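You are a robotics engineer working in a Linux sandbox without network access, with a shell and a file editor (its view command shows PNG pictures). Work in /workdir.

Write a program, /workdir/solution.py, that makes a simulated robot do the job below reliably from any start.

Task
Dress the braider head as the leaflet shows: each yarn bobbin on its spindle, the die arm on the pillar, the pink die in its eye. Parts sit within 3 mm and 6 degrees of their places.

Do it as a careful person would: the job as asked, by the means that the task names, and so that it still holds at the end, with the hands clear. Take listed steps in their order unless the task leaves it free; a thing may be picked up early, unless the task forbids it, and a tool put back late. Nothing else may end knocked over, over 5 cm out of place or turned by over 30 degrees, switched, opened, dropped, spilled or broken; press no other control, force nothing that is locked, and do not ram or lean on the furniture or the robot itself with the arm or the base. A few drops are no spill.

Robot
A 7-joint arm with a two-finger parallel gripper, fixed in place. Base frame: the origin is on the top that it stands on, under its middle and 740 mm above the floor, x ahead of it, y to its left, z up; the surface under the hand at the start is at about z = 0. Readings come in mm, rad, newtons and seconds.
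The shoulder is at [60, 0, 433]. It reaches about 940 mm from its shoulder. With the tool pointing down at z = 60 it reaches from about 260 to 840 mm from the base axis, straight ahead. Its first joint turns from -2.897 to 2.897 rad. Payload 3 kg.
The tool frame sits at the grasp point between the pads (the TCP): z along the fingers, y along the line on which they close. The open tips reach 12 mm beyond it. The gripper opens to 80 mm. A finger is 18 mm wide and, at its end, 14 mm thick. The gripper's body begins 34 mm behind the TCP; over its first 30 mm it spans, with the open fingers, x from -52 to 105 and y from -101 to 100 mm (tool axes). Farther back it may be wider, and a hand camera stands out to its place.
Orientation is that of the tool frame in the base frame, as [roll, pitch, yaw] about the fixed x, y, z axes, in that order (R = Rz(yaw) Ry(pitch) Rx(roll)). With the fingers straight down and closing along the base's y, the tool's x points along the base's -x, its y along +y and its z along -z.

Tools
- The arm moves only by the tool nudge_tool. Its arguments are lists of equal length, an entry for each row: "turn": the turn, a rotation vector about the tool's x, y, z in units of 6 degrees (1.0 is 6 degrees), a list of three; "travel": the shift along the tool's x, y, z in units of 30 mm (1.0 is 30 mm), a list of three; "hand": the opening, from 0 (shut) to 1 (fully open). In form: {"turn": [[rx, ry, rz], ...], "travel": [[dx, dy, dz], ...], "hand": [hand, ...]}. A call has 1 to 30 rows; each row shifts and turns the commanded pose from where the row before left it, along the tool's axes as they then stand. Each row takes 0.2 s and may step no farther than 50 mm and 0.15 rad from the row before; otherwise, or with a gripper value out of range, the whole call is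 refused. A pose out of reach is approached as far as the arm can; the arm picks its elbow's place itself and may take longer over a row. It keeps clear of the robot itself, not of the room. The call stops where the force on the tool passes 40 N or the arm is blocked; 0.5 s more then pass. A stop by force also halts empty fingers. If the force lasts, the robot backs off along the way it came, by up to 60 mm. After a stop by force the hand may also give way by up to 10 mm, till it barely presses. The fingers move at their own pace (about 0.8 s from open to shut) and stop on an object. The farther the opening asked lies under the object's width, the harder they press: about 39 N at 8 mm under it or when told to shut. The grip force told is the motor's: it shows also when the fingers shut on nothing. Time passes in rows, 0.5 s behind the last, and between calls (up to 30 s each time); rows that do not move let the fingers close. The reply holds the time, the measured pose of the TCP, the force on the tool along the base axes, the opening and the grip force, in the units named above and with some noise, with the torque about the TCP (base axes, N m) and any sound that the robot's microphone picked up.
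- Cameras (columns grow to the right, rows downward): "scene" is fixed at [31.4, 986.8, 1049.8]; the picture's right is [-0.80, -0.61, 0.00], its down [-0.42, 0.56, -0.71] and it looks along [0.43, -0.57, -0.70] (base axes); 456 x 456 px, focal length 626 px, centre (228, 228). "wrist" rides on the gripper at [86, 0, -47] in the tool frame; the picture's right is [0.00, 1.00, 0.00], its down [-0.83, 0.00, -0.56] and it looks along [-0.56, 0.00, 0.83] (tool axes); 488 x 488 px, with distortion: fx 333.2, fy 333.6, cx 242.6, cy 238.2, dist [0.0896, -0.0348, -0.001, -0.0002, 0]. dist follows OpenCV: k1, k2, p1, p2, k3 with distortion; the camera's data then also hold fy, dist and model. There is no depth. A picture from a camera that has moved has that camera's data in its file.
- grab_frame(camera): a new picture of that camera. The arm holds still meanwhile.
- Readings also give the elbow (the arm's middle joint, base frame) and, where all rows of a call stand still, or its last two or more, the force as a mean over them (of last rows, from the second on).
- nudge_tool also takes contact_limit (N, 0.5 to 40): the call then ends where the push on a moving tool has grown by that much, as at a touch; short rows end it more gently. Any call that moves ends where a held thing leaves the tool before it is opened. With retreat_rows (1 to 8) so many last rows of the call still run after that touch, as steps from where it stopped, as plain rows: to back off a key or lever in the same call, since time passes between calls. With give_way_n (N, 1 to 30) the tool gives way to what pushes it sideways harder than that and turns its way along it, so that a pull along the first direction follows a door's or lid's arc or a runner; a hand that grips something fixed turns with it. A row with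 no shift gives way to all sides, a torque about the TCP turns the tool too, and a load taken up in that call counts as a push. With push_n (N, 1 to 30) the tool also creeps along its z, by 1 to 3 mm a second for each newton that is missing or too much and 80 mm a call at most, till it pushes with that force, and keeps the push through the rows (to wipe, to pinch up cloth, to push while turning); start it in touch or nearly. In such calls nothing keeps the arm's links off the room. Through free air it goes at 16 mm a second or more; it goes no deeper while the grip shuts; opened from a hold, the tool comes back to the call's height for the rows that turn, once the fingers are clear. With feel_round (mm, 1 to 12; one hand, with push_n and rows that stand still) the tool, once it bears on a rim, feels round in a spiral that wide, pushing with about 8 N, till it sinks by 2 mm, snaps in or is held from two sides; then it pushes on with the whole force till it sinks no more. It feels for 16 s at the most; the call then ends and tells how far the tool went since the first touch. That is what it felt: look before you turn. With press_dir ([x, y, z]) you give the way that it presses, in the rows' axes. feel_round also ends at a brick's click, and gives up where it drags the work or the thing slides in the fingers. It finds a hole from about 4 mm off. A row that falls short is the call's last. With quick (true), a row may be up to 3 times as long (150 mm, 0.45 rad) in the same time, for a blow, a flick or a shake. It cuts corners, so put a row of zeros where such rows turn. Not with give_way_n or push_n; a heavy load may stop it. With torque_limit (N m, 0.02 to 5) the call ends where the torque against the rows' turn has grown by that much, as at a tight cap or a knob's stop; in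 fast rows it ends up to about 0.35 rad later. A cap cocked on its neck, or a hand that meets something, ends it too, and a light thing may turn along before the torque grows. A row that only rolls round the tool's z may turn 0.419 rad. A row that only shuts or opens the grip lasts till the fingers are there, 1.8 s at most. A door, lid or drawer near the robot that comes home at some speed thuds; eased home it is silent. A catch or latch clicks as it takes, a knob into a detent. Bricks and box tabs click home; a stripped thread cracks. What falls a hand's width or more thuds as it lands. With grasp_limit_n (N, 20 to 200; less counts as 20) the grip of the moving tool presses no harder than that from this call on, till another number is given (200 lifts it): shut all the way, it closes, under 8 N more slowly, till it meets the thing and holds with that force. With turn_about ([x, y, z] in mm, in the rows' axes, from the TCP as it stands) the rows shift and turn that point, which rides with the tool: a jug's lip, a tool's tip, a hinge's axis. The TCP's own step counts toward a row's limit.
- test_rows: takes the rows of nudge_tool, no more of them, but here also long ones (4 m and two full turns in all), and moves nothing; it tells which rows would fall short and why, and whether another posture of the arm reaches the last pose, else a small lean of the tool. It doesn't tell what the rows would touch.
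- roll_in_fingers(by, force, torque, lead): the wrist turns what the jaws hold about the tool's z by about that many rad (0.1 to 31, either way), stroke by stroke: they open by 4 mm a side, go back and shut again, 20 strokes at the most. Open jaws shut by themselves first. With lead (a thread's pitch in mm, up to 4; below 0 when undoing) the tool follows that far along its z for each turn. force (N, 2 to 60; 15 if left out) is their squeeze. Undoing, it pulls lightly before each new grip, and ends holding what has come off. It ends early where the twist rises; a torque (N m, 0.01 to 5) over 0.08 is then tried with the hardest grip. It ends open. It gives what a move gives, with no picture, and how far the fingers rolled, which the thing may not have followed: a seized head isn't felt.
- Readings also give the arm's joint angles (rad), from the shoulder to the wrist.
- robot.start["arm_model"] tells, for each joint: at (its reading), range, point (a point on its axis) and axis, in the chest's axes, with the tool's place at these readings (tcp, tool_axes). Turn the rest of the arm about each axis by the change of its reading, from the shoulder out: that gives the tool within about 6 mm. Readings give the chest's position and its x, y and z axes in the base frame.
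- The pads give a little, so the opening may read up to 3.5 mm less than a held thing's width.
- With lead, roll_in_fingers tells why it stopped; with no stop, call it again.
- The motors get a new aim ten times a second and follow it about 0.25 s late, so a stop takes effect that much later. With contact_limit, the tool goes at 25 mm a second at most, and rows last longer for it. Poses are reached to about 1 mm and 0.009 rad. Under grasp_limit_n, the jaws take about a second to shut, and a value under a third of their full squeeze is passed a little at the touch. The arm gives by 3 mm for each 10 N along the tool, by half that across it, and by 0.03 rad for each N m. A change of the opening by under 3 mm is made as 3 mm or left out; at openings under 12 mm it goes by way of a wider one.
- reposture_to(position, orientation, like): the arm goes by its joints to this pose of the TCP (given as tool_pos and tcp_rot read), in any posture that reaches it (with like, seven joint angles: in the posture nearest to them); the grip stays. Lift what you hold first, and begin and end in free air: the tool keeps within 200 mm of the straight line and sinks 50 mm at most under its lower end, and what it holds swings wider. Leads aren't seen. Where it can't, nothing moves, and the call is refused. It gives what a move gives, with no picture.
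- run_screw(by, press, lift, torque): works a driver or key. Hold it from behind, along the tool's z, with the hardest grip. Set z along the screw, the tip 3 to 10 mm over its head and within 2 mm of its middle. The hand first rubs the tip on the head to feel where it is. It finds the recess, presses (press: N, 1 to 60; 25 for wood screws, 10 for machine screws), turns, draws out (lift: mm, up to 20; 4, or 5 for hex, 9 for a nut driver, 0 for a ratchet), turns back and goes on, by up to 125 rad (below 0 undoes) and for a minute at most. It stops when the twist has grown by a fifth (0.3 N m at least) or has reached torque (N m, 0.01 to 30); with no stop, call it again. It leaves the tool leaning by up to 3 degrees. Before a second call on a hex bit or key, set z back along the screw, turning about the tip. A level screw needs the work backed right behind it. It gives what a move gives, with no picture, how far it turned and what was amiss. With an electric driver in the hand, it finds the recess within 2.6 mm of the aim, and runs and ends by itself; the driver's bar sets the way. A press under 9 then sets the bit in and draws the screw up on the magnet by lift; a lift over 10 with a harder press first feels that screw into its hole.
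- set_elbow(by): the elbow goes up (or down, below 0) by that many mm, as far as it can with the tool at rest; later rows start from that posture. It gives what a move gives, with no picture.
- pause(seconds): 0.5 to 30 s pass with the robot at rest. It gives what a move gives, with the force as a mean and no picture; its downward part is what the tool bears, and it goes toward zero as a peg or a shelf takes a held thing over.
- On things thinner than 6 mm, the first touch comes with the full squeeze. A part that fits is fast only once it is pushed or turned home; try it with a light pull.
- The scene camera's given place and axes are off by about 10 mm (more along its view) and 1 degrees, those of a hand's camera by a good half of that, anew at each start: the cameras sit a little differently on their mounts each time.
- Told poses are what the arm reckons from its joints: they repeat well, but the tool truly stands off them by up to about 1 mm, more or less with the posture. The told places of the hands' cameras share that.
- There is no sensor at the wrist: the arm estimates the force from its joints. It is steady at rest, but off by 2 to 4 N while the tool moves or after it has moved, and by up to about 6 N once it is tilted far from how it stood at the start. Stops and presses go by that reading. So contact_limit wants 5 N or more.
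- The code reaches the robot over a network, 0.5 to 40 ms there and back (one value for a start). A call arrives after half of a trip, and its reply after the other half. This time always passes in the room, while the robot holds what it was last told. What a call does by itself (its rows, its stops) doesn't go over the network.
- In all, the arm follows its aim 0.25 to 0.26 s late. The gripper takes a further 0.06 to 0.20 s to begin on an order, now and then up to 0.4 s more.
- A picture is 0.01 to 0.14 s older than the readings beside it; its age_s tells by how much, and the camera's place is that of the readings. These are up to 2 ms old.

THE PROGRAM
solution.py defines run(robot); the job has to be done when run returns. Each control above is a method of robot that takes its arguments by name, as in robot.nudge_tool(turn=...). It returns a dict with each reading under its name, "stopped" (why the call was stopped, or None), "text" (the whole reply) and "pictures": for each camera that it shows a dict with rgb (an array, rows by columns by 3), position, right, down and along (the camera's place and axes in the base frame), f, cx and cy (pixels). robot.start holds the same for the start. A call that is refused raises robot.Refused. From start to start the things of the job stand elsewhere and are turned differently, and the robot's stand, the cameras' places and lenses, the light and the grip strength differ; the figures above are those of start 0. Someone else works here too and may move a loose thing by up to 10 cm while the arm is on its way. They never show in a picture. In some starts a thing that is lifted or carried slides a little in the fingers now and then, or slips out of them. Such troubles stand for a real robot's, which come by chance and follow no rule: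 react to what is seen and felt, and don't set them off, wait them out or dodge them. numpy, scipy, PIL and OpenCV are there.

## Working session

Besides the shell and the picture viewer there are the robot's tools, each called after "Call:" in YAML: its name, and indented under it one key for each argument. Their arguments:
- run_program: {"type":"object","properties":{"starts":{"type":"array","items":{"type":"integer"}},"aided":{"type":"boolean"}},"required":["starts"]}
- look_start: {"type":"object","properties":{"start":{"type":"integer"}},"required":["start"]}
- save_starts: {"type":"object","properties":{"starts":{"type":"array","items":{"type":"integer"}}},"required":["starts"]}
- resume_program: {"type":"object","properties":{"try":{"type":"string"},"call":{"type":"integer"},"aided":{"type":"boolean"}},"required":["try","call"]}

Start 0 reads:
t: 0.0
tool_pos: [524.9, 192.4, 412.8]
tcp_rot: [-3.142, 0.0, 3.141]
force: [0.0, 0.0, 0.0]
moment: [0.0, 0.0, 0.0]
opening: 80.1
grip_force: 0.0
joint angles: [0.356, -0.112, 0.037, 2.248, 0.005, 1.005, 0.389]
elbow: [103.2, 19.2, 756.1]
chest position: [-0.1, 0.0, 433.3]
chest axes: [[1.0, 0.0, 0.0], [0.0, 1.0, 0.0], [0.0, 0.0, 1.0]]
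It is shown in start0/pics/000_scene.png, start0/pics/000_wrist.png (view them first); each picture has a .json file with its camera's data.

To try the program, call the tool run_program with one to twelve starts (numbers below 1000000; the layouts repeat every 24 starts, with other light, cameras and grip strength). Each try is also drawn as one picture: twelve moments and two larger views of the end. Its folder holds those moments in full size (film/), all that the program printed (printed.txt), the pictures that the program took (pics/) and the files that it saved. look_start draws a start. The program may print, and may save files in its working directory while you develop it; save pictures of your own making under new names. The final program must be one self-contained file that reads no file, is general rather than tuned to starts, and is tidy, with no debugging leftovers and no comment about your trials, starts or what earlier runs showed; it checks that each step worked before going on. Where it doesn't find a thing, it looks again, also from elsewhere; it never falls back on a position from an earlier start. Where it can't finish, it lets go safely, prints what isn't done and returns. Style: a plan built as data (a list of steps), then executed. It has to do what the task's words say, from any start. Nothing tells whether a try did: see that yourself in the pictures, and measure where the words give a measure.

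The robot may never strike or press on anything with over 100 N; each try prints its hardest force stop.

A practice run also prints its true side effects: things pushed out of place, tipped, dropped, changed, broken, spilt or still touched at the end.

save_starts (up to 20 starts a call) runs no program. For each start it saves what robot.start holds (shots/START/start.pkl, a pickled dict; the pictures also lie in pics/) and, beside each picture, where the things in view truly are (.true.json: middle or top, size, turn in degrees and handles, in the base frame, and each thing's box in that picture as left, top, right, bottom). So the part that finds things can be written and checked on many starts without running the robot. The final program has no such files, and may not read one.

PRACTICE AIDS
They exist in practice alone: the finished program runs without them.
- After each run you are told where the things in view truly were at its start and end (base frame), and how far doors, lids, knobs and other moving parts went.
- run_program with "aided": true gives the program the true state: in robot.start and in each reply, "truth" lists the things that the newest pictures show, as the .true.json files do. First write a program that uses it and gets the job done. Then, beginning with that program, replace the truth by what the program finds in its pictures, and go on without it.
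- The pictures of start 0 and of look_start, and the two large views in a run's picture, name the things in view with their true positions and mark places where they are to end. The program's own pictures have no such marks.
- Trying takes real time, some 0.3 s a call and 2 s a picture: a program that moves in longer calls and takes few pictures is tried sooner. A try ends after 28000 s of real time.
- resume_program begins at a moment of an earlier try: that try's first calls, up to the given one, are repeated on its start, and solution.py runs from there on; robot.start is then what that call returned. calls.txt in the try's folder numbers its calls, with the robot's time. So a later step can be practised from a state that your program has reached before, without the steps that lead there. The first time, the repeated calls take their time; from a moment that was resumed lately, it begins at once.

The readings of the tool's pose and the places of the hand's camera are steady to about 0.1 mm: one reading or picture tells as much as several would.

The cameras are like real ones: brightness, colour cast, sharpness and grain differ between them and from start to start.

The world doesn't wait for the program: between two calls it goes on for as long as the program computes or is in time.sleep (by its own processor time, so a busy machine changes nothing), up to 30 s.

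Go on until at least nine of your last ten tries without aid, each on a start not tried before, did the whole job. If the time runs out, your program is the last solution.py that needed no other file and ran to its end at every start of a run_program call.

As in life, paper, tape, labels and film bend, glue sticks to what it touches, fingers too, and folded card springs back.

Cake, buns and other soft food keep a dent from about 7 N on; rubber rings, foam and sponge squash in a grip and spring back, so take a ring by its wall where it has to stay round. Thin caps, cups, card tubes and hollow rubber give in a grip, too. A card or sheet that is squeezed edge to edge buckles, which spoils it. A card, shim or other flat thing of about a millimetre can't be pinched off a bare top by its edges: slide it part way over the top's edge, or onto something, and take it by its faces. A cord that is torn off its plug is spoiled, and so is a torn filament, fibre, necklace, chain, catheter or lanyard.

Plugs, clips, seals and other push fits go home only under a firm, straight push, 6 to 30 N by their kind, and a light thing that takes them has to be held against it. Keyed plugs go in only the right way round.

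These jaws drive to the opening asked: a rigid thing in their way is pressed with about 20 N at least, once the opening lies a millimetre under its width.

```bash
cd /workdir; ls -laR . | head -50; cat start0/pics/*.json
```

```text
.:
total 16
drwxr-xr-x  4 agent agent 4096 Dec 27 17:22 .
drwxr-xr-x 22 root  root  4096 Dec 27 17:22 ..
drwxr-xr-x  2 agent agent 4096 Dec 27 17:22 pics
drwxr-xr-x  3 agent agent 4096 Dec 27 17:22 start0

./pics:
total 8
drwxr-xr-x 2 agent agent 4096 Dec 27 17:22 .
drwxr-xr-x 4 agent agent 4096 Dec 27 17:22 ..

./start0:
total 12
drwxr-xr-x 3 agent agent 4096 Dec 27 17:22 .
drwxr-xr-x 4 agent agent 4096 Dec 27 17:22 ..
drwxr-xr-x 2 agent agent 4096 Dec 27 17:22 pics

./start0/pics:
total 636
drwxr-xr-x 2 agent agent   4096 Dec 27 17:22 .
drwxr-xr-x 3 agent agent   4096 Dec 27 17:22 ..
-rw-r--r-- 1 agent agent    196 Jan  1  1970 000_scene.json
-rw-r--r-- 1 agent agent 333448 Jan  1  1970 000_scene.png
-rw-r--r-- 1 agent agent    271 Jan  1  1970 000_wrist.json
-rw-r--r-- 1 agent agent 297564 Jan  1  1970 000_wrist.png
{"position": [31.4, 986.8, 1049.8], "right": [-0.7957, -0.6058, 0.0], "down": [-0.4238, 0.5566, -0.7145], "along": [0.4328, -0.5685, -0.6996], "f": 626.4, "cx": 228.0, "cy": 228.0, "age_s": 0.111}{"position": [439.8, 192.8, 460.7], "right": [-0.001, 1.0, -0.0001], "down": [0.8274, 0.0009, 0.5615], "along": [0.5615, 0.0005, -0.8274], "f": 333.2, "cx": 242.6, "cy": 238.2, "fy": 333.6, "dist": [0.0896, -0.0348, -0.001, -0.0002, 0], "model": "radial", "age_s": 0.014}
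```

View /workdir/start0/pics/000_scene.png

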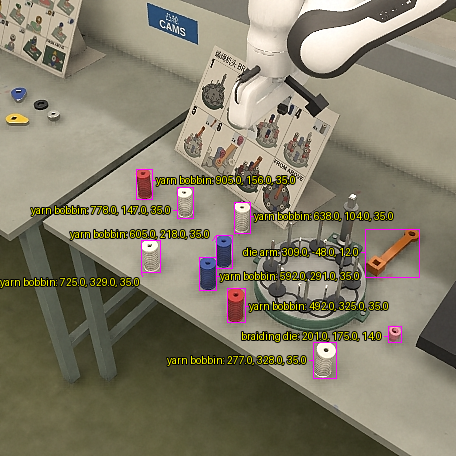

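View /workdir/start0/pics/000_wrist.png

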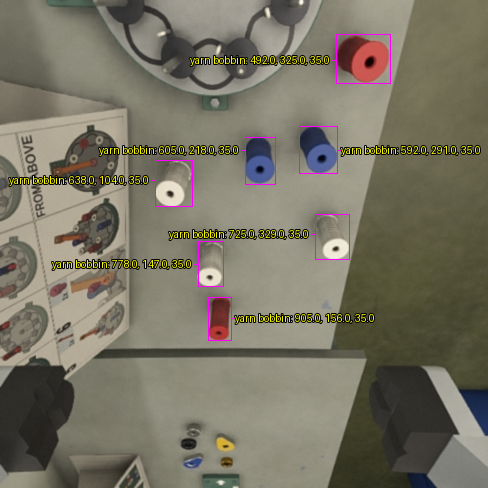

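Call:
save_starts:
  starts: [0,1,2,3,4,5,6,7,8,9,10,11]

```text
shots/0: start.pkl, pics/000_scene.true.json, pics/000_wrist.true.json
shots/1: start.pkl, pics/000_scene.true.json, pics/000_wrist.true.json
shots/2: start.pkl, pics/000_scene.true.json, pics/000_wrist.true.json
shots/3: start.pkl, pics/000_scene.true.json, pics/000_wrist.true.json
shots/4: start.pkl, pics/000_scene.true.json, pics/000_wrist.true.json
shots/5: start.pkl, pics/000_scene.true.json, pics/000_wrist.true.json
shots/6: start.pkl, pics/000_scene.true.json, pics/000_wrist.true.json
shots/7: start.pkl, pics/000_scene.true.json, pics/000_wrist.true.json
shots/8: start.pkl, pics/000_scene.true.json, pics/000_wrist.true.json
shots/9: start.pkl, pics/000_scene.true.json, pics/000_wrist.true.json
shots/10: start.pkl, pics/000_scene.true.json, pics/000_wrist.true.json
shots/11: start.pkl, pics/000_scene.true.json, pics/000_wrist.true.json
```

Call:
look_start:
  start: 1

```text
t: 0.0
tool_pos: [-2.1, -490.4, 366.3]
tcp_rot: [3.141, 0.0, 3.141]
force: [0.0, 0.0, 0.0]
moment: [0.0, 0.0, 0.0]
opening: 79.9
grip_force: 0.0
joint angles: [-1.688, -0.077, -0.009, 2.339, -0.002, 0.88, -1.696]
elbow: [53.2, -57.0, 754.1]
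chest position: [0.0, -0.0, 432.9]
chest axes: [[1.0, 0.0, 0.0], [0.0, 1.0, 0.0], [0.0, 0.0, 1.0]]
pictures: runs/002_start1/pics/000_scene.png, runs/002_start1/pics/000_wrist.png
```

```bash
cd /workdir; ls -R shots/0 runs; cat shots/0/pics/*.true.json; python -c "
import pickle
d=pickle.load(open('shots/0/start.pkl','rb'))
for k,v in d.items():
    if k=='pictures':
        for c,p in v.items(): print(c,{a:(b if a!='rgb' else b.shape) for a,b in p.items()})
    else: print(k,v)
"; nproc; free -g; python -V; pip list 2>/dev/null
```

```text
runs:
002_start1

runs/002_start1:
pics

runs/002_start1/pics:
000_scene.json
000_scene.png
000_wrist.json
000_wrist.png

shots/0:
pics
start.pkl

shots/0/pics:
000_scene.json
000_scene.png
000_scene.true.json
000_wrist.json
000_wrist.png
000_wrist.true.json
{"time_s": 0.0, "things": [{"name": "yarn bobbin", "centre": [905.0, 156.0, 35.0], "size": [35.0, 35.0, 70.0], "yaw": -1.0, "tilt": 0, "foot_top_z": [0.0, 70.0], "box": [136, 169, 152, 199]}, {"name": "yarn bobbin", "centre": [638.0, 104.0, 35.0], "size": [35.0, 35.0, 70.0], "yaw": 150.0, "tilt": 0, "foot_top_z": [0.0, 70.0], "box": [234, 202, 250, 233]}, {"name": "yarn bobbin", "centre": [605.0, 218.0, 35.0], "size": [35.0, 35.0, 70.0], "yaw": 27.0, "tilt": 0, "foot_top_z": [0.0, 70.0], "box": [216, 235, 232, 268]}, {"name": "yarn bobbin", "centre": [725.0, 329.0, 35.0], "size": [35.0, 35.0, 70.0], "yaw": -136.0, "tilt": 0, "foot_top_z": [0.0, 70.0], "box": [141, 240, 160, 272]}, {"name": "yarn bobbin", "centre": [492.0, 325.0, 35.0], "size": [35.0, 35.0, 70.0], "yaw": -171.0, "tilt": 0, "foot_top_z": [0.0, 70.0], "box": [227, 288, 245, 322]}, {"name": "yarn bobbin", "centre": [778.0, 147.0, 35.0], "size": [35.0, 35.0, 70.0], "yaw": -34.0, "tilt": 0, "foot_top_z": [0.0, 70.0],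 "box": [177, 187, 193, 218]}, {"name": "yarn bobbin", "centre": [592.0, 291.0, 35.0], "size": [35.0, 35.0, 70.0], "yaw": -97.0, "tilt": 0, "foot_top_z": [0.0, 70.0], "box": [199, 257, 216, 290]}, {"name": "yarn bobbin", "centre": [277.0, 328.0, 35.0], "size": [35.0, 35.0, 70.0], "yaw": -95.0, "tilt": 0, "foot_top_z": [0.0, 70.0], "box": [313, 342, 336, 378]}, {"name": "die arm", "centre": [309.0, -48.0, 12.0], "size": [34.0, 181.0, 24.0], "yaw": -8.0, "tilt": 0, "foot_top_z": [0.0, 24.0], "box": [365, 229, 419, 277]}, {"name": "braiding die", "centre": [201.0, 175.0, 14.0], "size": [24.0, 24.0, 28.0], "yaw": 7.0, "tilt": 0, "foot_top_z": [0.0, 28.0], "box": [388, 326, 401, 342]}]}{"time_s": 0.0, "things": [{"name": "yarn bobbin", "centre": [905.0, 156.0, 35.0], "size": [35.0, 35.0, 70.0], "yaw": -1.0, "tilt": 0, "foot_top_z": [0.0, 70.0], "box": [208, 297, 231, 340]}, {"name": "yarn bobbin", "centre": [638.0, 104.0, 35.0], "size": [35.0, 35.0, 70.0], "yaw": 150.0, "tilt": 0, "foot_top_z": [0.0, 70.0], "box": [155, 160, 192, 206]}, {"name": "yarn bobbin", "centre": [605.0, 218.0, 35.0], "size": [35.0, 35.0, 70.0], "yaw": 27.0, "tilt": 0, "foot_top_z": [0.0, 70.0], "box": [245, 137, 275, 184]}, {"name": "yarn bobbin", "centre": [725.0, 329.0, 35.0], "size": [35.0, 35.0, 70.0], "yaw": -136.0, "tilt": 0, "foot_top_z": [0.0, 70.0], "box": [315, 214, 349, 259]}, {"name": "yarn bobbin", "centre": [492.0, 325.0, 35.0], "size": [35.0, 35.0, 70.0], "yaw": -171.0, "tilt": 0, "foot_top_z": [0.0, 70.0], "box": [336, 34, 390, 83]}, {"name": "yarn bobbin", "centre": [778.0, 147.0, 35.0], "size": [35.0, 35.0, 70.0], "yaw": -34.0, "tilt": 0, "foot_top_z": [0.0, 70.0], "box": [198, 241, 223, 286]}, {"name": "yarn bobbin", "centre": [592.0, 291.0, 35.0], "size": [35.0, 35.0, 70.0], "yaw":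 -97.0, "tilt": 0, "foot_top_z": [0.0, 70.0], "box": [299, 126, 337, 173]}, {"name": "yarn bobbin", "centre": [277.0, 328.0, 35.0], "size": [35.0, 35.0, 70.0], "yaw": -95.0, "tilt": 0, "foot_top_z": [0.0, 70.0]}, {"name": "die arm", "centre": [309.0, -48.0, 12.0], "size": [34.0, 181.0, 24.0], "yaw": -8.0, "tilt": 0, "foot_top_z": [0.0, 24.0]}, {"name": "braiding die", "centre": [201.0, 175.0, 14.0], "size": [24.0, 24.0, 28.0], "yaw": 7.0, "tilt": 0, "foot_top_z": [0.0, 28.0]}]}stopped None
text t: 0.0
tool_pos: [524.9, 192.4, 412.8]
tcp_rot: [-3.142, 0.0, 3.141]
force: [0.0, 0.0, 0.0]
moment: [0.0, 0.0, 0.0]
opening: 80.1
grip_force: 0.0
joint angles: [0.356, -0.112, 0.037, 2.248, 0.005, 1.005, 0.389]
elbow: [103.2, 19.2, 756.1]
chest position: [-0.1, 0.0, 433.3]
chest axes: [[1.0, 0.0, 0.0], [0.0, 1.0, 0.0], [0.0, 0.0, 1.0]]
t 0.0
tool_pos [524.9, 192.4, 412.8]
tcp_rot [-3.142, 0.0, 3.141]
force [0.0, 0.0, 0.0]
moment [0.0, 0.0, 0.0]
opening 80.1
grip_force 0.0
joint angles [0.356, -0.112, 0.037, 2.248, 0.005, 1.005, 0.389]
elbow [103.2, 19.2, 756.1]
chest position [-0.1, 0.0, 433.3]
chest axes [[1.0, 0.0, 0.0], [0.0, 1.0, 0.0], [0.0, 0.0, 1.0]]
scene {'position': array([  31.4,  986.8, 1049.8]), 'right': array([-0.7957, -0.6058,  0.    ]), 'down': array([-0.4238,  0.5566, -0.7145]), 'along': array([ 0.4328, -0.5685, -0.6996]), 'f': 626.4, 'cx': 228.0, 'cy': 228.0, 'age_s': 0.111, 'rgb': (456, 456, 3)}
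wrist {'position': array([439.8, 192.8, 460.7]), 'right': array([-1.e-03,  1.e+00, -1.e-04]), 'down': array([0.8274, 0.0009, 0.5615]), 'along': array([ 5.615e-01,  5.000e-04, -8.274e-01]), 'f': 333.2, 'cx': 242.6, 'cy': 238.2, 'fy': 333.6, 'dist': array([ 0.0896, -0.0348, -0.001 , -0.0002,  0.    ]), 'model': 'radial', 'age_s': 0.014, 'rgb': (488, 488, 3)}
arm_model {'at': [0.3557, -0.11153, 0.03578, 2.24851, 0.00471, 1.00444, 0.38868], 'range': [[-2.86234, 2.86234], [-1.72788, 1.72788], [-2.86234, 2.86234], [0.10472, 3.03687], [-2.86234, 2.86234], [-0.57596, 3.12414], [-3.64774, 2.07694]], 'point': [[60.0, 0.0, 0.0], [60.0, 0.0, 0.0], [27.0, -12.3, 314.1], [102.8, 19.1, 323.2], [443.5, 159.0, 186.8], [443.5, 159.0, 186.8], [524.9, 192.4, 79.8]], 'axis': [[0.0, 0.0, 1.0], [-0.3483, 0.9374, 0.0], [-0.1043, -0.0388, 0.9938], [-0.3814, 0.9244, -0.004], [0.7809, 0.3199, -0.5365], [-0.379, 0.9254, 0.0001], [0.0, 0.0001, -1.0]], 'slides': [False, False, False, False, False, False, False], 'tcp': [524.9, 192.4, -20.2], 'tool_axes': [[-1.0, 0.0, 0.0], [0.0, 1.0, 0.0001], [0.0, 0.0001, -1.0]]}
2
               total        used        free      shared  buff/cache   available
Mem:               3           0           3           0           0           3
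Swap:              0           0           0
Python 3.13.15
```

```bash
cd /workdir; python -c "
from PIL import Image
import pickle
for cam in ['scene','wrist']:
    W=Image.new('RGB',(488*4,488*3))
    for i in range(12):
        d=pickle.load(open(f'shots/{i}/start.pkl','rb'))
        W.paste(Image.fromarray(d['pictures'][cam]['rgb']),(488*(i%4),488*(i//4)))
        if cam=='scene': print(i,d['tool_pos'],d['tcp_rot'],d['pictures'][cam]['position'],d['pictures'][cam]['rgb'].shape,d['pictures'][cam]['f'],d['pictures']['wrist']['rgb'].shape,d['pictures']['wrist']['f'])
    W.save(f'/tmp/{cam}.png')
"
```

```text
0 [524.9, 192.4, 412.8] [-3.142, 0.0, 3.141] [  31.4  986.8 1049.8] (456, 456, 3) 626.4 (488, 488, 3) 333.2
1 [-2.1, -490.4, 366.3] [3.141, 0.0, 3.141] [521.2 163.2 793.1] (456, 456, 3) 491.4 (488, 488, 3) 333.2
2 [313.7, -440.5, 400.9] [3.141, 0.0, -3.141] [  498.3 -1134.    898.6] (456, 456, 3) 432.1 (488, 488, 3) 333.2
3 [414.6, -251.8, 361.2] [-3.138, 0.0, 3.141] [1218.2 -595.1  711.4] (456, 456, 3) 386.1 (488, 488, 3) 333.2
4 [496.9, 121.7, 360.2] [-3.14, 0.0, -3.138] [1126.6  530.6  752.5] (456, 456, 3) 427.1 (488, 488, 3) 333.2
5 [273.9, -378.2, 393.9] [-3.14, 0.002, 3.14] [153.3 467.6 694.8] (456, 456, 3) 519.5 (488, 488, 3) 333.2
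6 [433.5, 354.5, 338.9] [3.142, 0.0, -3.14] [893.2 673.1 874.4] (456, 456, 3) 497.9 (488, 488, 3) 333.2
7 [302.5, 364.4, 335.8] [-3.141, 0.0, 3.141] [ 822.1  794.5 1008.2] (456, 456, 3) 382.5 (488, 488, 3) 333.2
8 [409.5, -334.7, 336.1] [-3.142, 0.0, 3.141] [494.9 479.5 895.4] (456, 456, 3) 435.8 (488, 488, 3) 333.2
9 [450.6, 271.4, 324.0] [-3.141, 0.0, -3.142] [1415.7  446.7 1063.9] (456, 456, 3) 576.1 (488, 488, 3) 333.2
10 [476.9, -86.6, 317.7] [3.142, -0.002, 3.141] [190.5 577.6 769.7] (456, 456, 3) 463.5 (488, 488, 3) 333.2
11 [483.2, 163.6, 324.5] [3.141, 0.0, -3.142] [1111.4  482.7  980.3] (456, 456, 3) 421.3 (488, 488, 3) 333.2
```

View /tmp/scene.png

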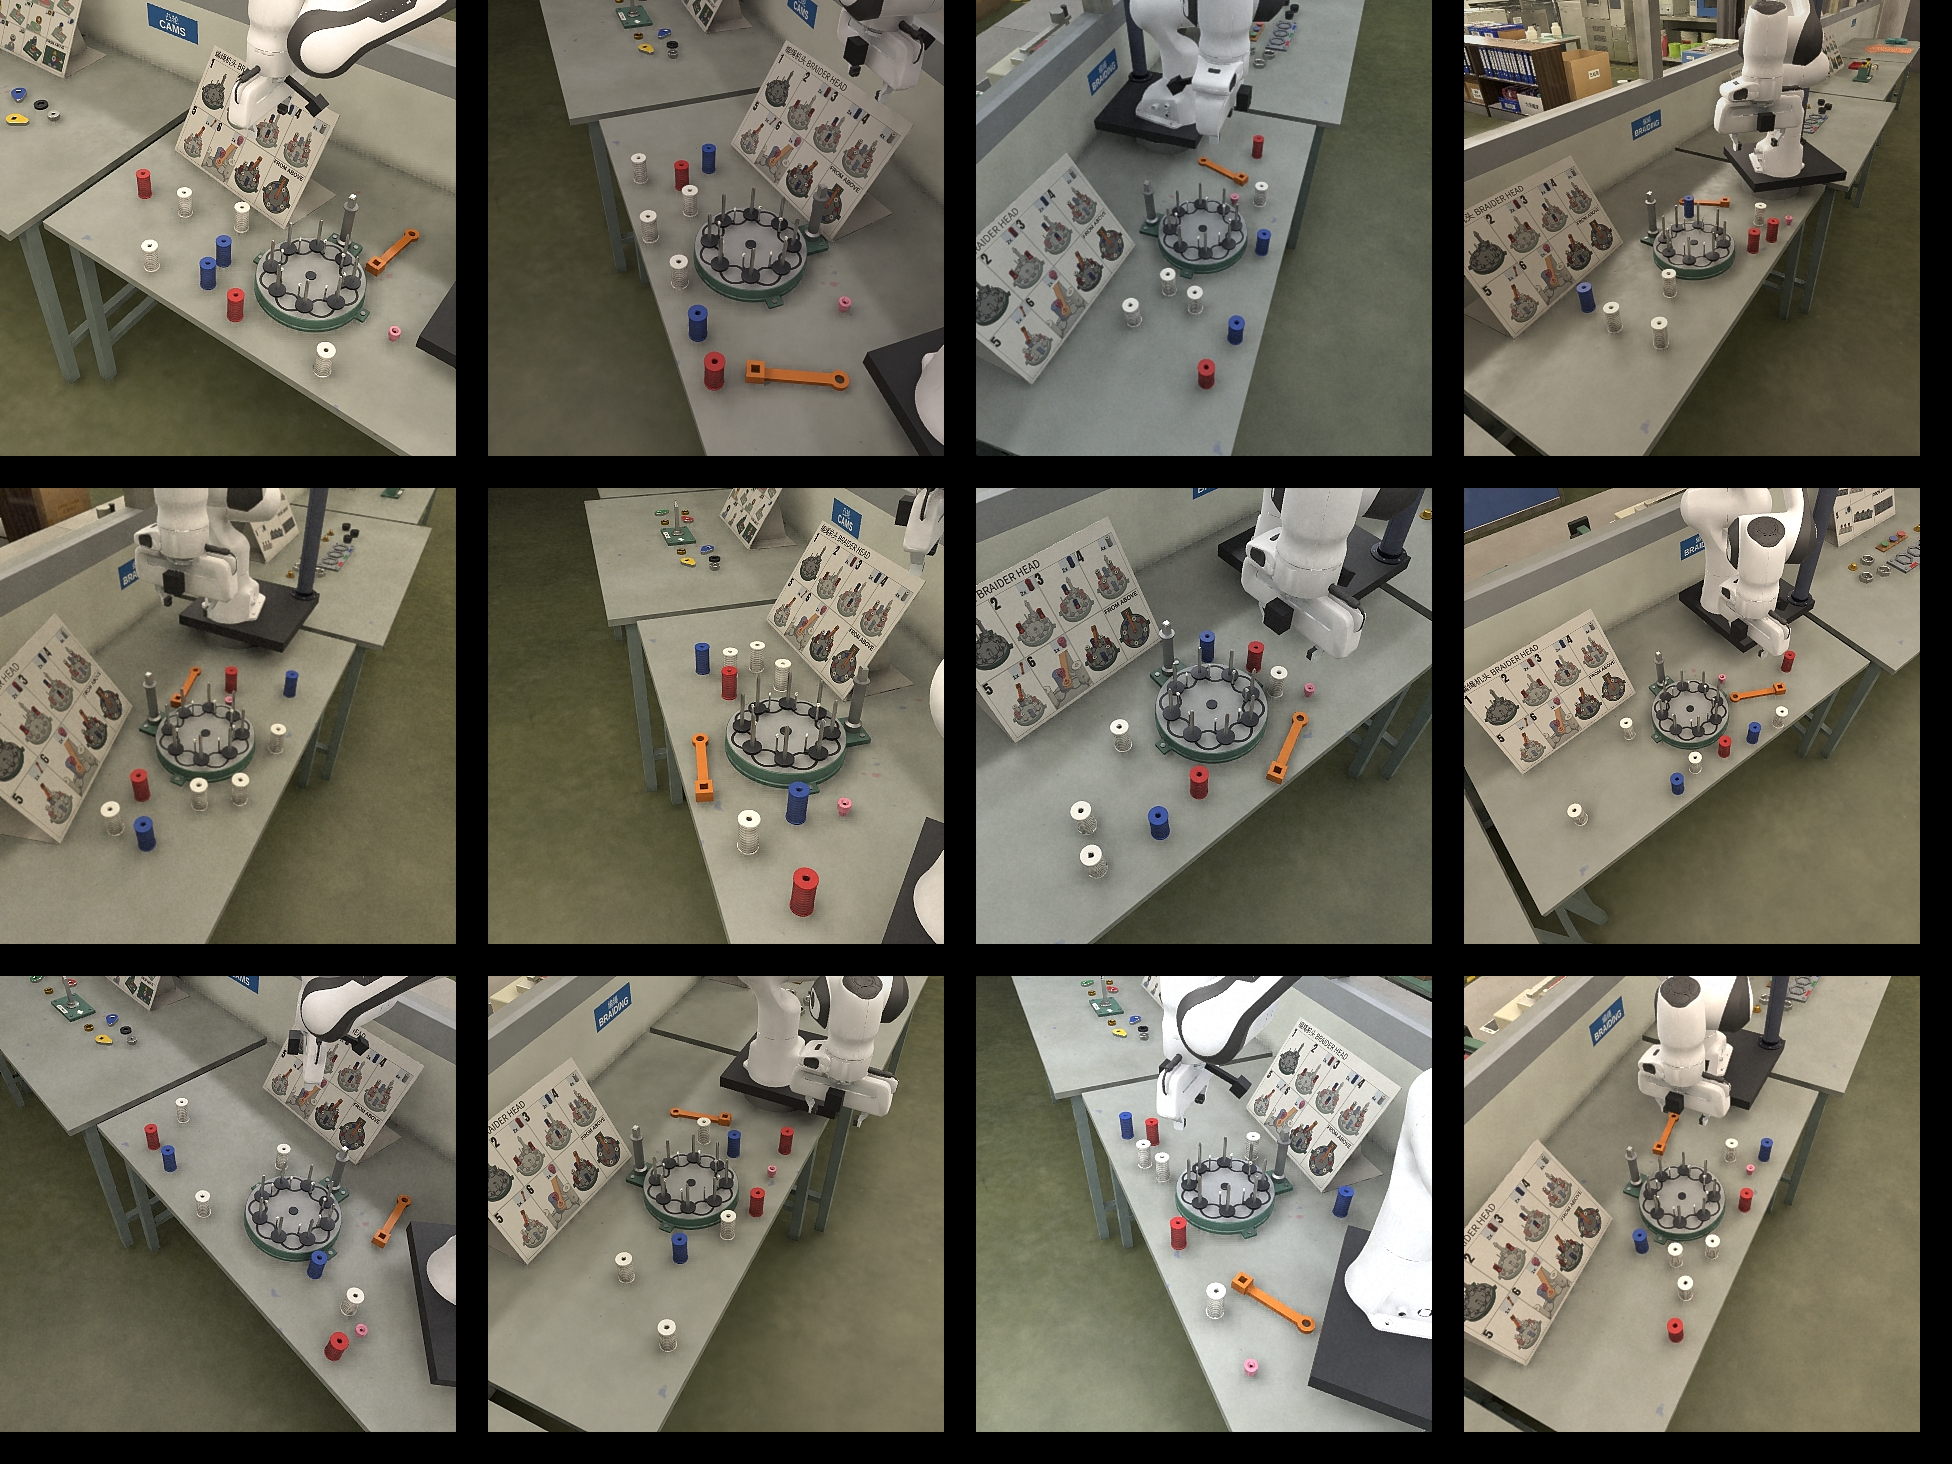

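View /tmp/wrist.png

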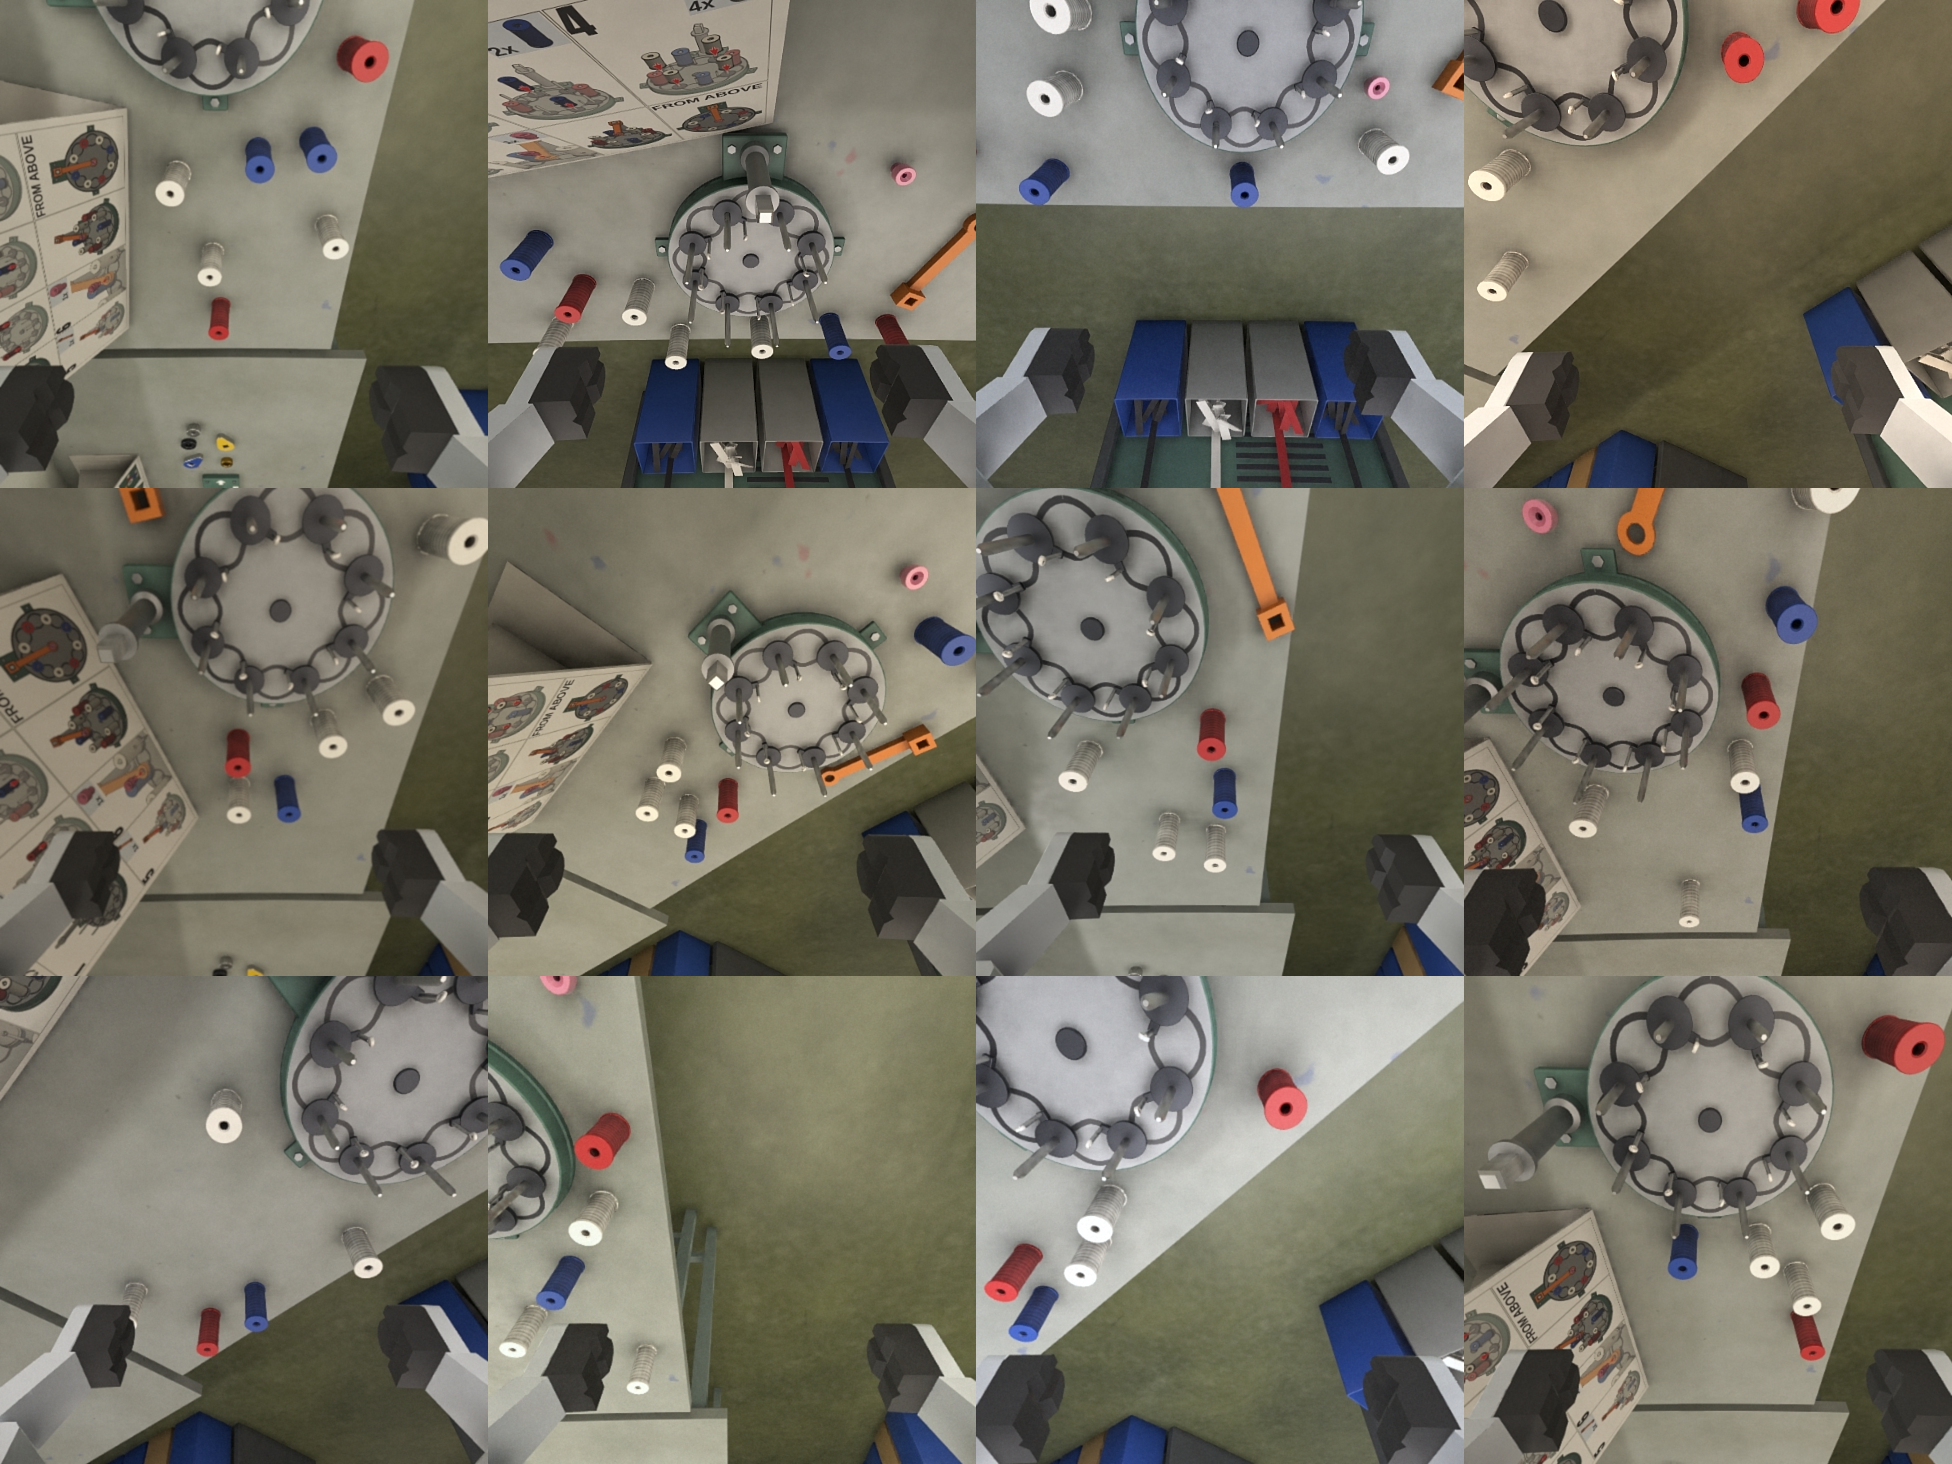

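```bash
cd /workdir; python -c "
from PIL import Image
a=Image.open('runs/002_start1/pics/000_scene.png').resize((912,912),Image.LANCZOS)
b=Image.open('runs/002_start1/pics/000_wrist.png').resize((976,976),Image.LANCZOS)
W=Image.new('RGB',(1888,976));W.paste(a,(0,0));W.paste(b,(912,0));W.save('/tmp/a.png')
import json
for i in range(12):
    t=json.load(open(f'shots/{i}/pics/000_scene.true.json'))
    print(i,[(x['name'][:5],x['centre'][:2],x['yaw']) if x['name']=='die arm' else (x['name'][:5],x['centre'][:2]) for x in t['things']])
"; python -c "import cv2,scipy,numpy,PIL;print(cv2.__version__,scipy.__version__,numpy.__version__,PIL.__version__)"; python -c "import matplotlib; print(matplotlib.__version__)"
```

```text
0 [('yarn ', [905.0, 156.0]), ('yarn ', [638.0, 104.0]), ('yarn ', [605.0, 218.0]), ('yarn ', [725.0, 329.0]), ('yarn ', [492.0, 325.0]), ('yarn ', [778.0, 147.0]), ('yarn ', [592.0, 291.0]), ('yarn ', [277.0, 328.0]), ('die a', [309.0, -48.0], -8.0), ('braid', [201.0, 175.0])]
1 [('yarn ', [285.0, -726.0]), ('yarn ', [293.0, -632.0]), ('yarn ', [378.0, -311.0]), ('yarn ', [403.0, -580.0]), ('yarn ', [380.0, -210.0]), ('yarn ', [377.0, -784.0]), ('yarn ', [201.0, -770.0]), ('yarn ', [376.0, -437.0]), ('die a', [240.0, -168.0], -114.0), ('braid', [89.0, -272.0]), ('braid', [-25.0, -664.0])]
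2 [('yarn ', [394.0, -788.0]), ('yarn ', [237.0, -599.0]), ('yarn ', [426.0, -406.0]), ('yarn ', [314.0, -627.0]), ('yarn ', [320.0, -18.0]), ('yarn ', [189.0, -703.0]), ('yarn ', [425.0, -673.0]), ('yarn ', [379.0, -232.0]), ('die a', [234.0, -132.0], -110.0), ('braid', [308.0, -254.0])]
3 [('yarn ', [366.0, -215.0]), ('yarn ', [568.0, -639.0]), ('yarn ', [126.0, -353.0]), ('yarn ', [641.0, -542.0]), ('yarn ', [329.0, -139.0]), ('yarn ', [486.0, -491.0]), ('yarn ', [484.0, -699.0]), ('yarn ', [235.0, -142.0]), ('die a', [66.0, -284.0], -20.0), ('braid', [265.0, -52.0])]
4 [('yarn ', [710.0, 113.0]), ('yarn ', [624.0, 308.0]), ('yarn ', [231.0, 277.0]), ('yarn ', [805.0, 114.0]), ('yarn ', [291.0, 124.0]), ('yarn ', [675.0, 238.0]), ('yarn ', [804.0, 190.0]), ('yarn ', [447.0, 322.0]), ('die a', [340.0, 10.0], -79.0), ('braid', [359.0, 152.0]), ('braid', [709.0, -111.0])]
5 [('yarn ', [623.0, -377.0]), ('yarn ', [619.0, -507.0]), ('yarn ', [343.0, -118.0]), ('yarn ', [661.0, -450.0]), ('yarn ', [266.0, 37.0]), ('yarn ', [532.0, -464.0]), ('yarn ', [731.0, -437.0]), ('yarn ', [386.0, -20.0]), ('die a', [552.0, -143.0], 35.0), ('braid', [275.0, -167.0])]
6 [('yarn ', [599.0, 336.0]), ('yarn ', [806.0, 259.0]), ('yarn ', [358.0, 76.0]), ('yarn ', [836.0, 338.0]), ('yarn ', [295.0, 170.0]), ('yarn ', [652.0, 154.0]), ('yarn ', [707.0, 353.0]), ('yarn ', [308.0, 255.0]), ('die a', [390.0, 377.0], -65.0), ('braid', [256.0, 308.0])]
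7 [('yarn ', [416.0, 428.0]), ('yarn ', [846.0, 338.0]), ('yarn ', [319.0, 448.0]), ('yarn ', [598.0, 200.0]), ('yarn ', [34.0, 319.0]), ('yarn ', [514.0, 415.0]), ('yarn ', [591.0, 434.0]), ('yarn ', [219.0, 459.0]), ('die a', [190.0, 336.0], 62.0), ('braid', [243.0, 222.0])]
8 [('yarn ', [809.0, -394.0]), ('yarn ', [630.0, -173.0]), ('yarn ', [348.0, -31.0]), ('yarn ', [743.0, -514.0]), ('yarn ', [311.0, 153.0]), ('yarn ', [438.0, -357.0]), ('yarn ', [746.0, -317.0]), ('yarn ', [274.0, 52.0]), ('die a', [151.0, -200.0], -30.0), ('braid', [255.0, 107.0]), ('braid', [300.0, -601.0])]
9 [('yarn ', [496.0, 135.0]), ('yarn ', [595.0, 103.0]), ('yarn ', [325.0, -3.0]), ('yarn ', [914.0, 116.0]), ('yarn ', [251.0, 118.0]), ('yarn ', [807.0, -49.0]), ('yarn ', [705.0, 34.0]), ('yarn ', [314.0, -99.0]), ('die a', [229.0, -153.0], 12.0), ('braid', [360.0, 122.0])]
10 [('yarn ', [705.0, -349.0]), ('yarn ', [612.0, -219.0]), ('yarn ', [167.0, -272.0]), ('yarn ', [679.0, -250.0]), ('yarn ', [482.0, -30.0]), ('yarn ', [430.0, -393.0]), ('yarn ', [786.0, -348.0]), ('yarn ', [345.0, 103.0]), ('die a', [244.0, 46.0], -106.0), ('braid', [243.0, 196.0])]
11 [('yarn ', [850.0, 314.0]), ('yarn ', [750.0, 290.0]), ('yarn ', [250.0, 312.0]), ('yarn ', [620.0, 302.0]), ('yarn ', [447.0, 325.0]), ('yarn ', [680.0, 228.0]), ('yarn ', [683.0, 129.0]), ('yarn ', [297.0, 220.0]), ('die a', [288.0, -2.0], -81.0), ('braid', [326.0, 295.0])]
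4.12.0 1.16.1 2.3.5 12.3.0Traceback (most recent call last):
  File "<string>", line 1, in <module>
    import matplotlib; print(matplotlib.__version__)
    ^^^^^^^^^^^^^^^^^
ModuleNotFoundError: No module named 'matplotlib'
```

View /tmp/a.png

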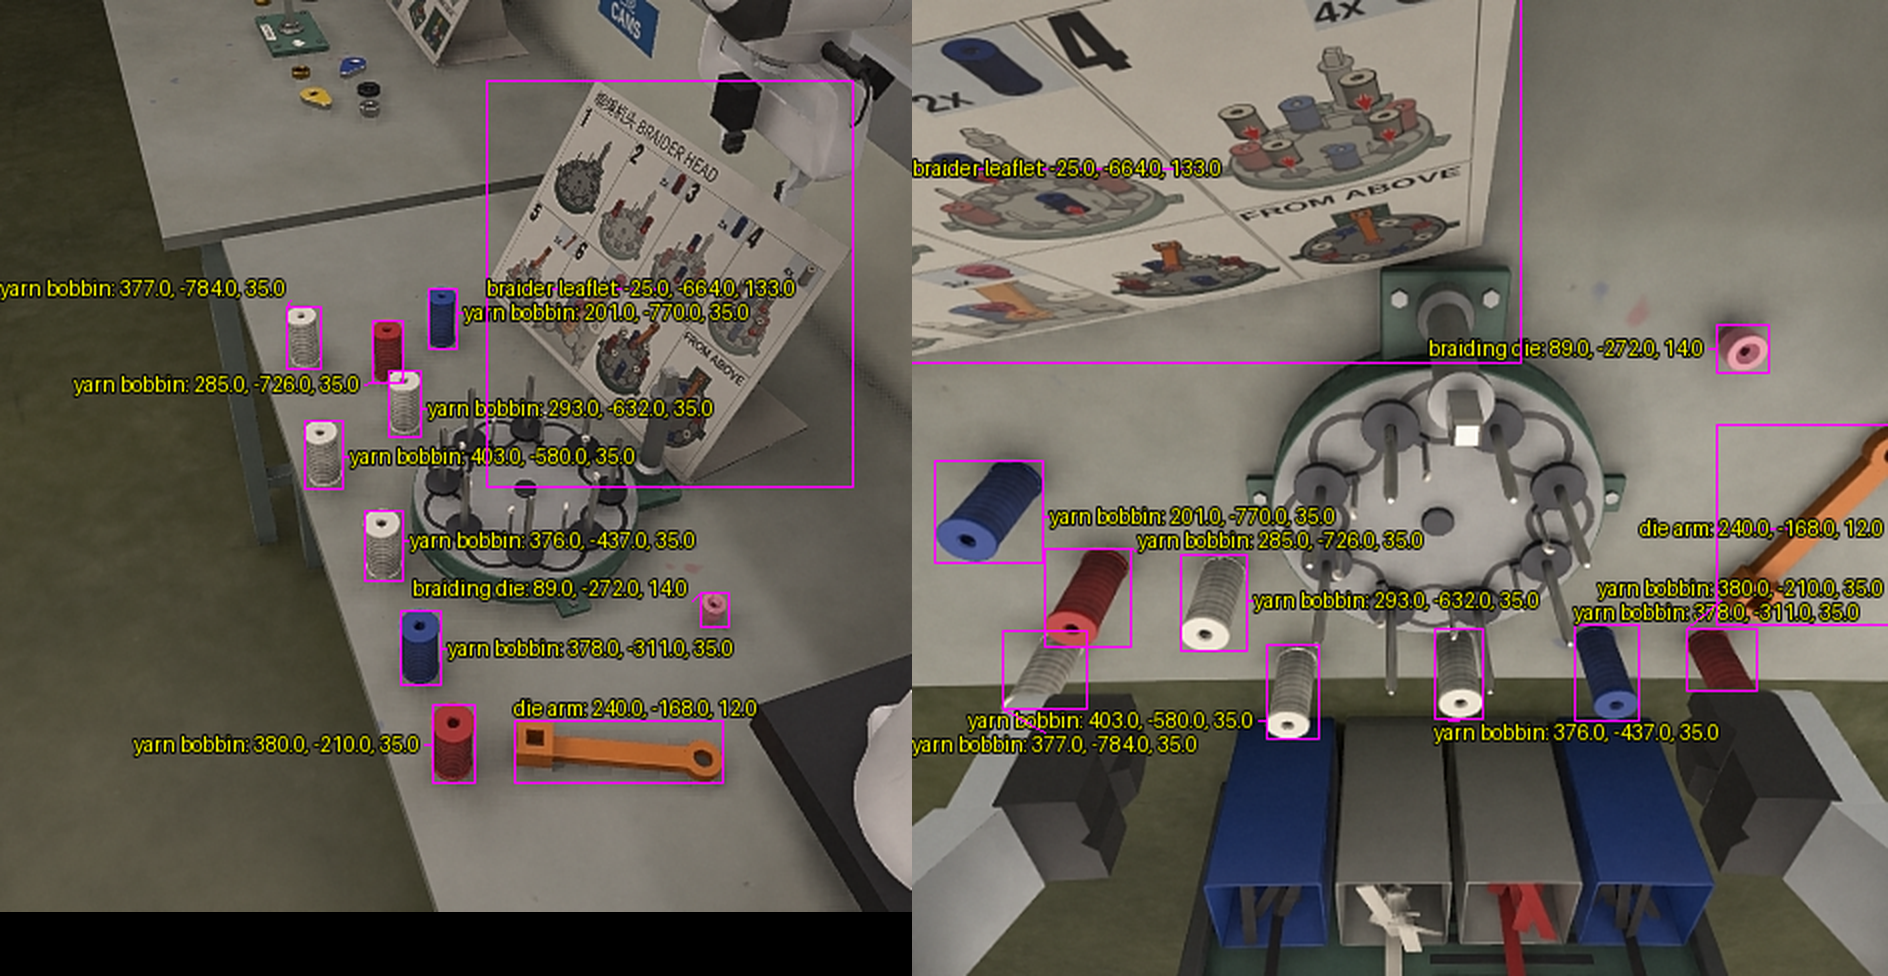

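```bash
cd /workdir; python -c "
import json
for i in range(12):
  for c in ['scene','wrist']:
    t=json.load(open(f'shots/{i}/pics/000_{c}.true.json'))
    for x in t['things']:
        if x['name'] not in ('yarn bobbin','die arm','braiding die'): print(i,c,x)
"
mkdir -p dev
cat > solution.py <<'EOF'
import numpy as np, pickle, time
from scipy.spatial.transform import Rotation as Rot

def pose(r):
    return np.array(r['tool_pos'],float), Rot.from_euler('xyz', r['tcp_rot']).as_matrix()

def rows(p0,R0,p1,R1,hand,step=45,ang=0.14):
    rv=Rot.from_matrix(R0.T@R1).as_rotvec()
    n=int(max(1,np.ceil(np.linalg.norm(p1-p0)/step),np.ceil(np.linalg.norm(rv)/ang)))
    T=[];V=[];R=R0
    for i in range(n):
        V.append((R.T@(p1-p0)/n/30).tolist()); T.append((rv/n/np.radians(6)).tolist())
        R=R@Rot.from_rotvec(rv/n).as_matrix()
    return dict(turn=T,travel=V,hand=[hand]*n)

def run(robot):
    r=robot.start
    print(r.get('truth'))
    def go(p1,R1):
        nonlocal r
        for k in range(2):
            p0,R0=pose(r)
            t=time.time()
            r=robot.nudge_tool(**rows(p0,R0,np.array(p1,float),R1,1.0))
            p,R=pose(r)
            print('err',p-p1,Rot.from_matrix(R.T@R1).as_rotvec(),r['stopped'],list(r['pictures']),time.time()-t)
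        print(r['text'])
    p0,R0=pose(r)
    t=robot.test_rows(**rows(p0,R0,p0+[100,0,0],R0,1.0)); print(t)
    def down(yaw,tilt=0):
        return Rot.from_euler('z',yaw,degrees=True).as_matrix()@Rot.from_euler('y',-tilt,degrees=True).as_matrix()@np.diag([-1.,1,-1])
    go([200,-500,380],down(-70))
    go([150,-620,260],down(-160,20))
    g=robot.grab_frame(camera='wrist'); print(g['text'], list(g))
    go([130,-600,250],down(-160,20))
    go([200,-500,330],down(-70,-25))
    go([200,-500,260],down(-70,-25))
EOF
```

```text
1 scene {'name': 'braider leaflet', 'centre': [-25.0, -664.0, 133.0], 'size': [420.0, 193.0, 265.0], 'yaw': 101.0, 'tilt': 0, 'foot_top_z': [0.0, 265.0], 'box': [243, 40, 426, 243]}
1 wrist {'name': 'braider leaflet', 'centre': [-25.0, -664.0, 133.0], 'size': [420.0, 193.0, 265.0], 'yaw': 101.0, 'tilt': 0, 'foot_top_z': [0.0, 265.0], 'box': [-13, -18, 304, 181]}
4 scene {'name': 'braider leaflet', 'centre': [709.0, -111.0, 133.0], 'size': [420.0, 193.0, 265.0], 'yaw': -164.0, 'tilt': 0, 'foot_top_z': [0.0, 265.0], 'box': [0, 126, 132, 357]}
4 wrist {'name': 'braider leaflet', 'centre': [709.0, -111.0, 133.0], 'size': [420.0, 193.0, 265.0], 'yaw': -164.0, 'tilt': 0, 'foot_top_z': [0.0, 265.0], 'box': [-13, 84, 198, 493]}
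8 scene {'name': 'braider leaflet', 'centre': [300.0, -601.0, 133.0], 'size': [420.0, 193.0, 265.0], 'yaw': 132.0, 'tilt': 0, 'foot_top_z': [0.0, 265.0], 'box': [263, 47, 425, 189]}
8 wrist {'name': 'braider leaflet', 'centre': [300.0, -601.0, 133.0], 'size': [420.0, 193.0, 265.0], 'yaw': 132.0, 'tilt': 0, 'foot_top_z': [0.0, 265.0], 'box': [-13, -18, 102, 140]}
```

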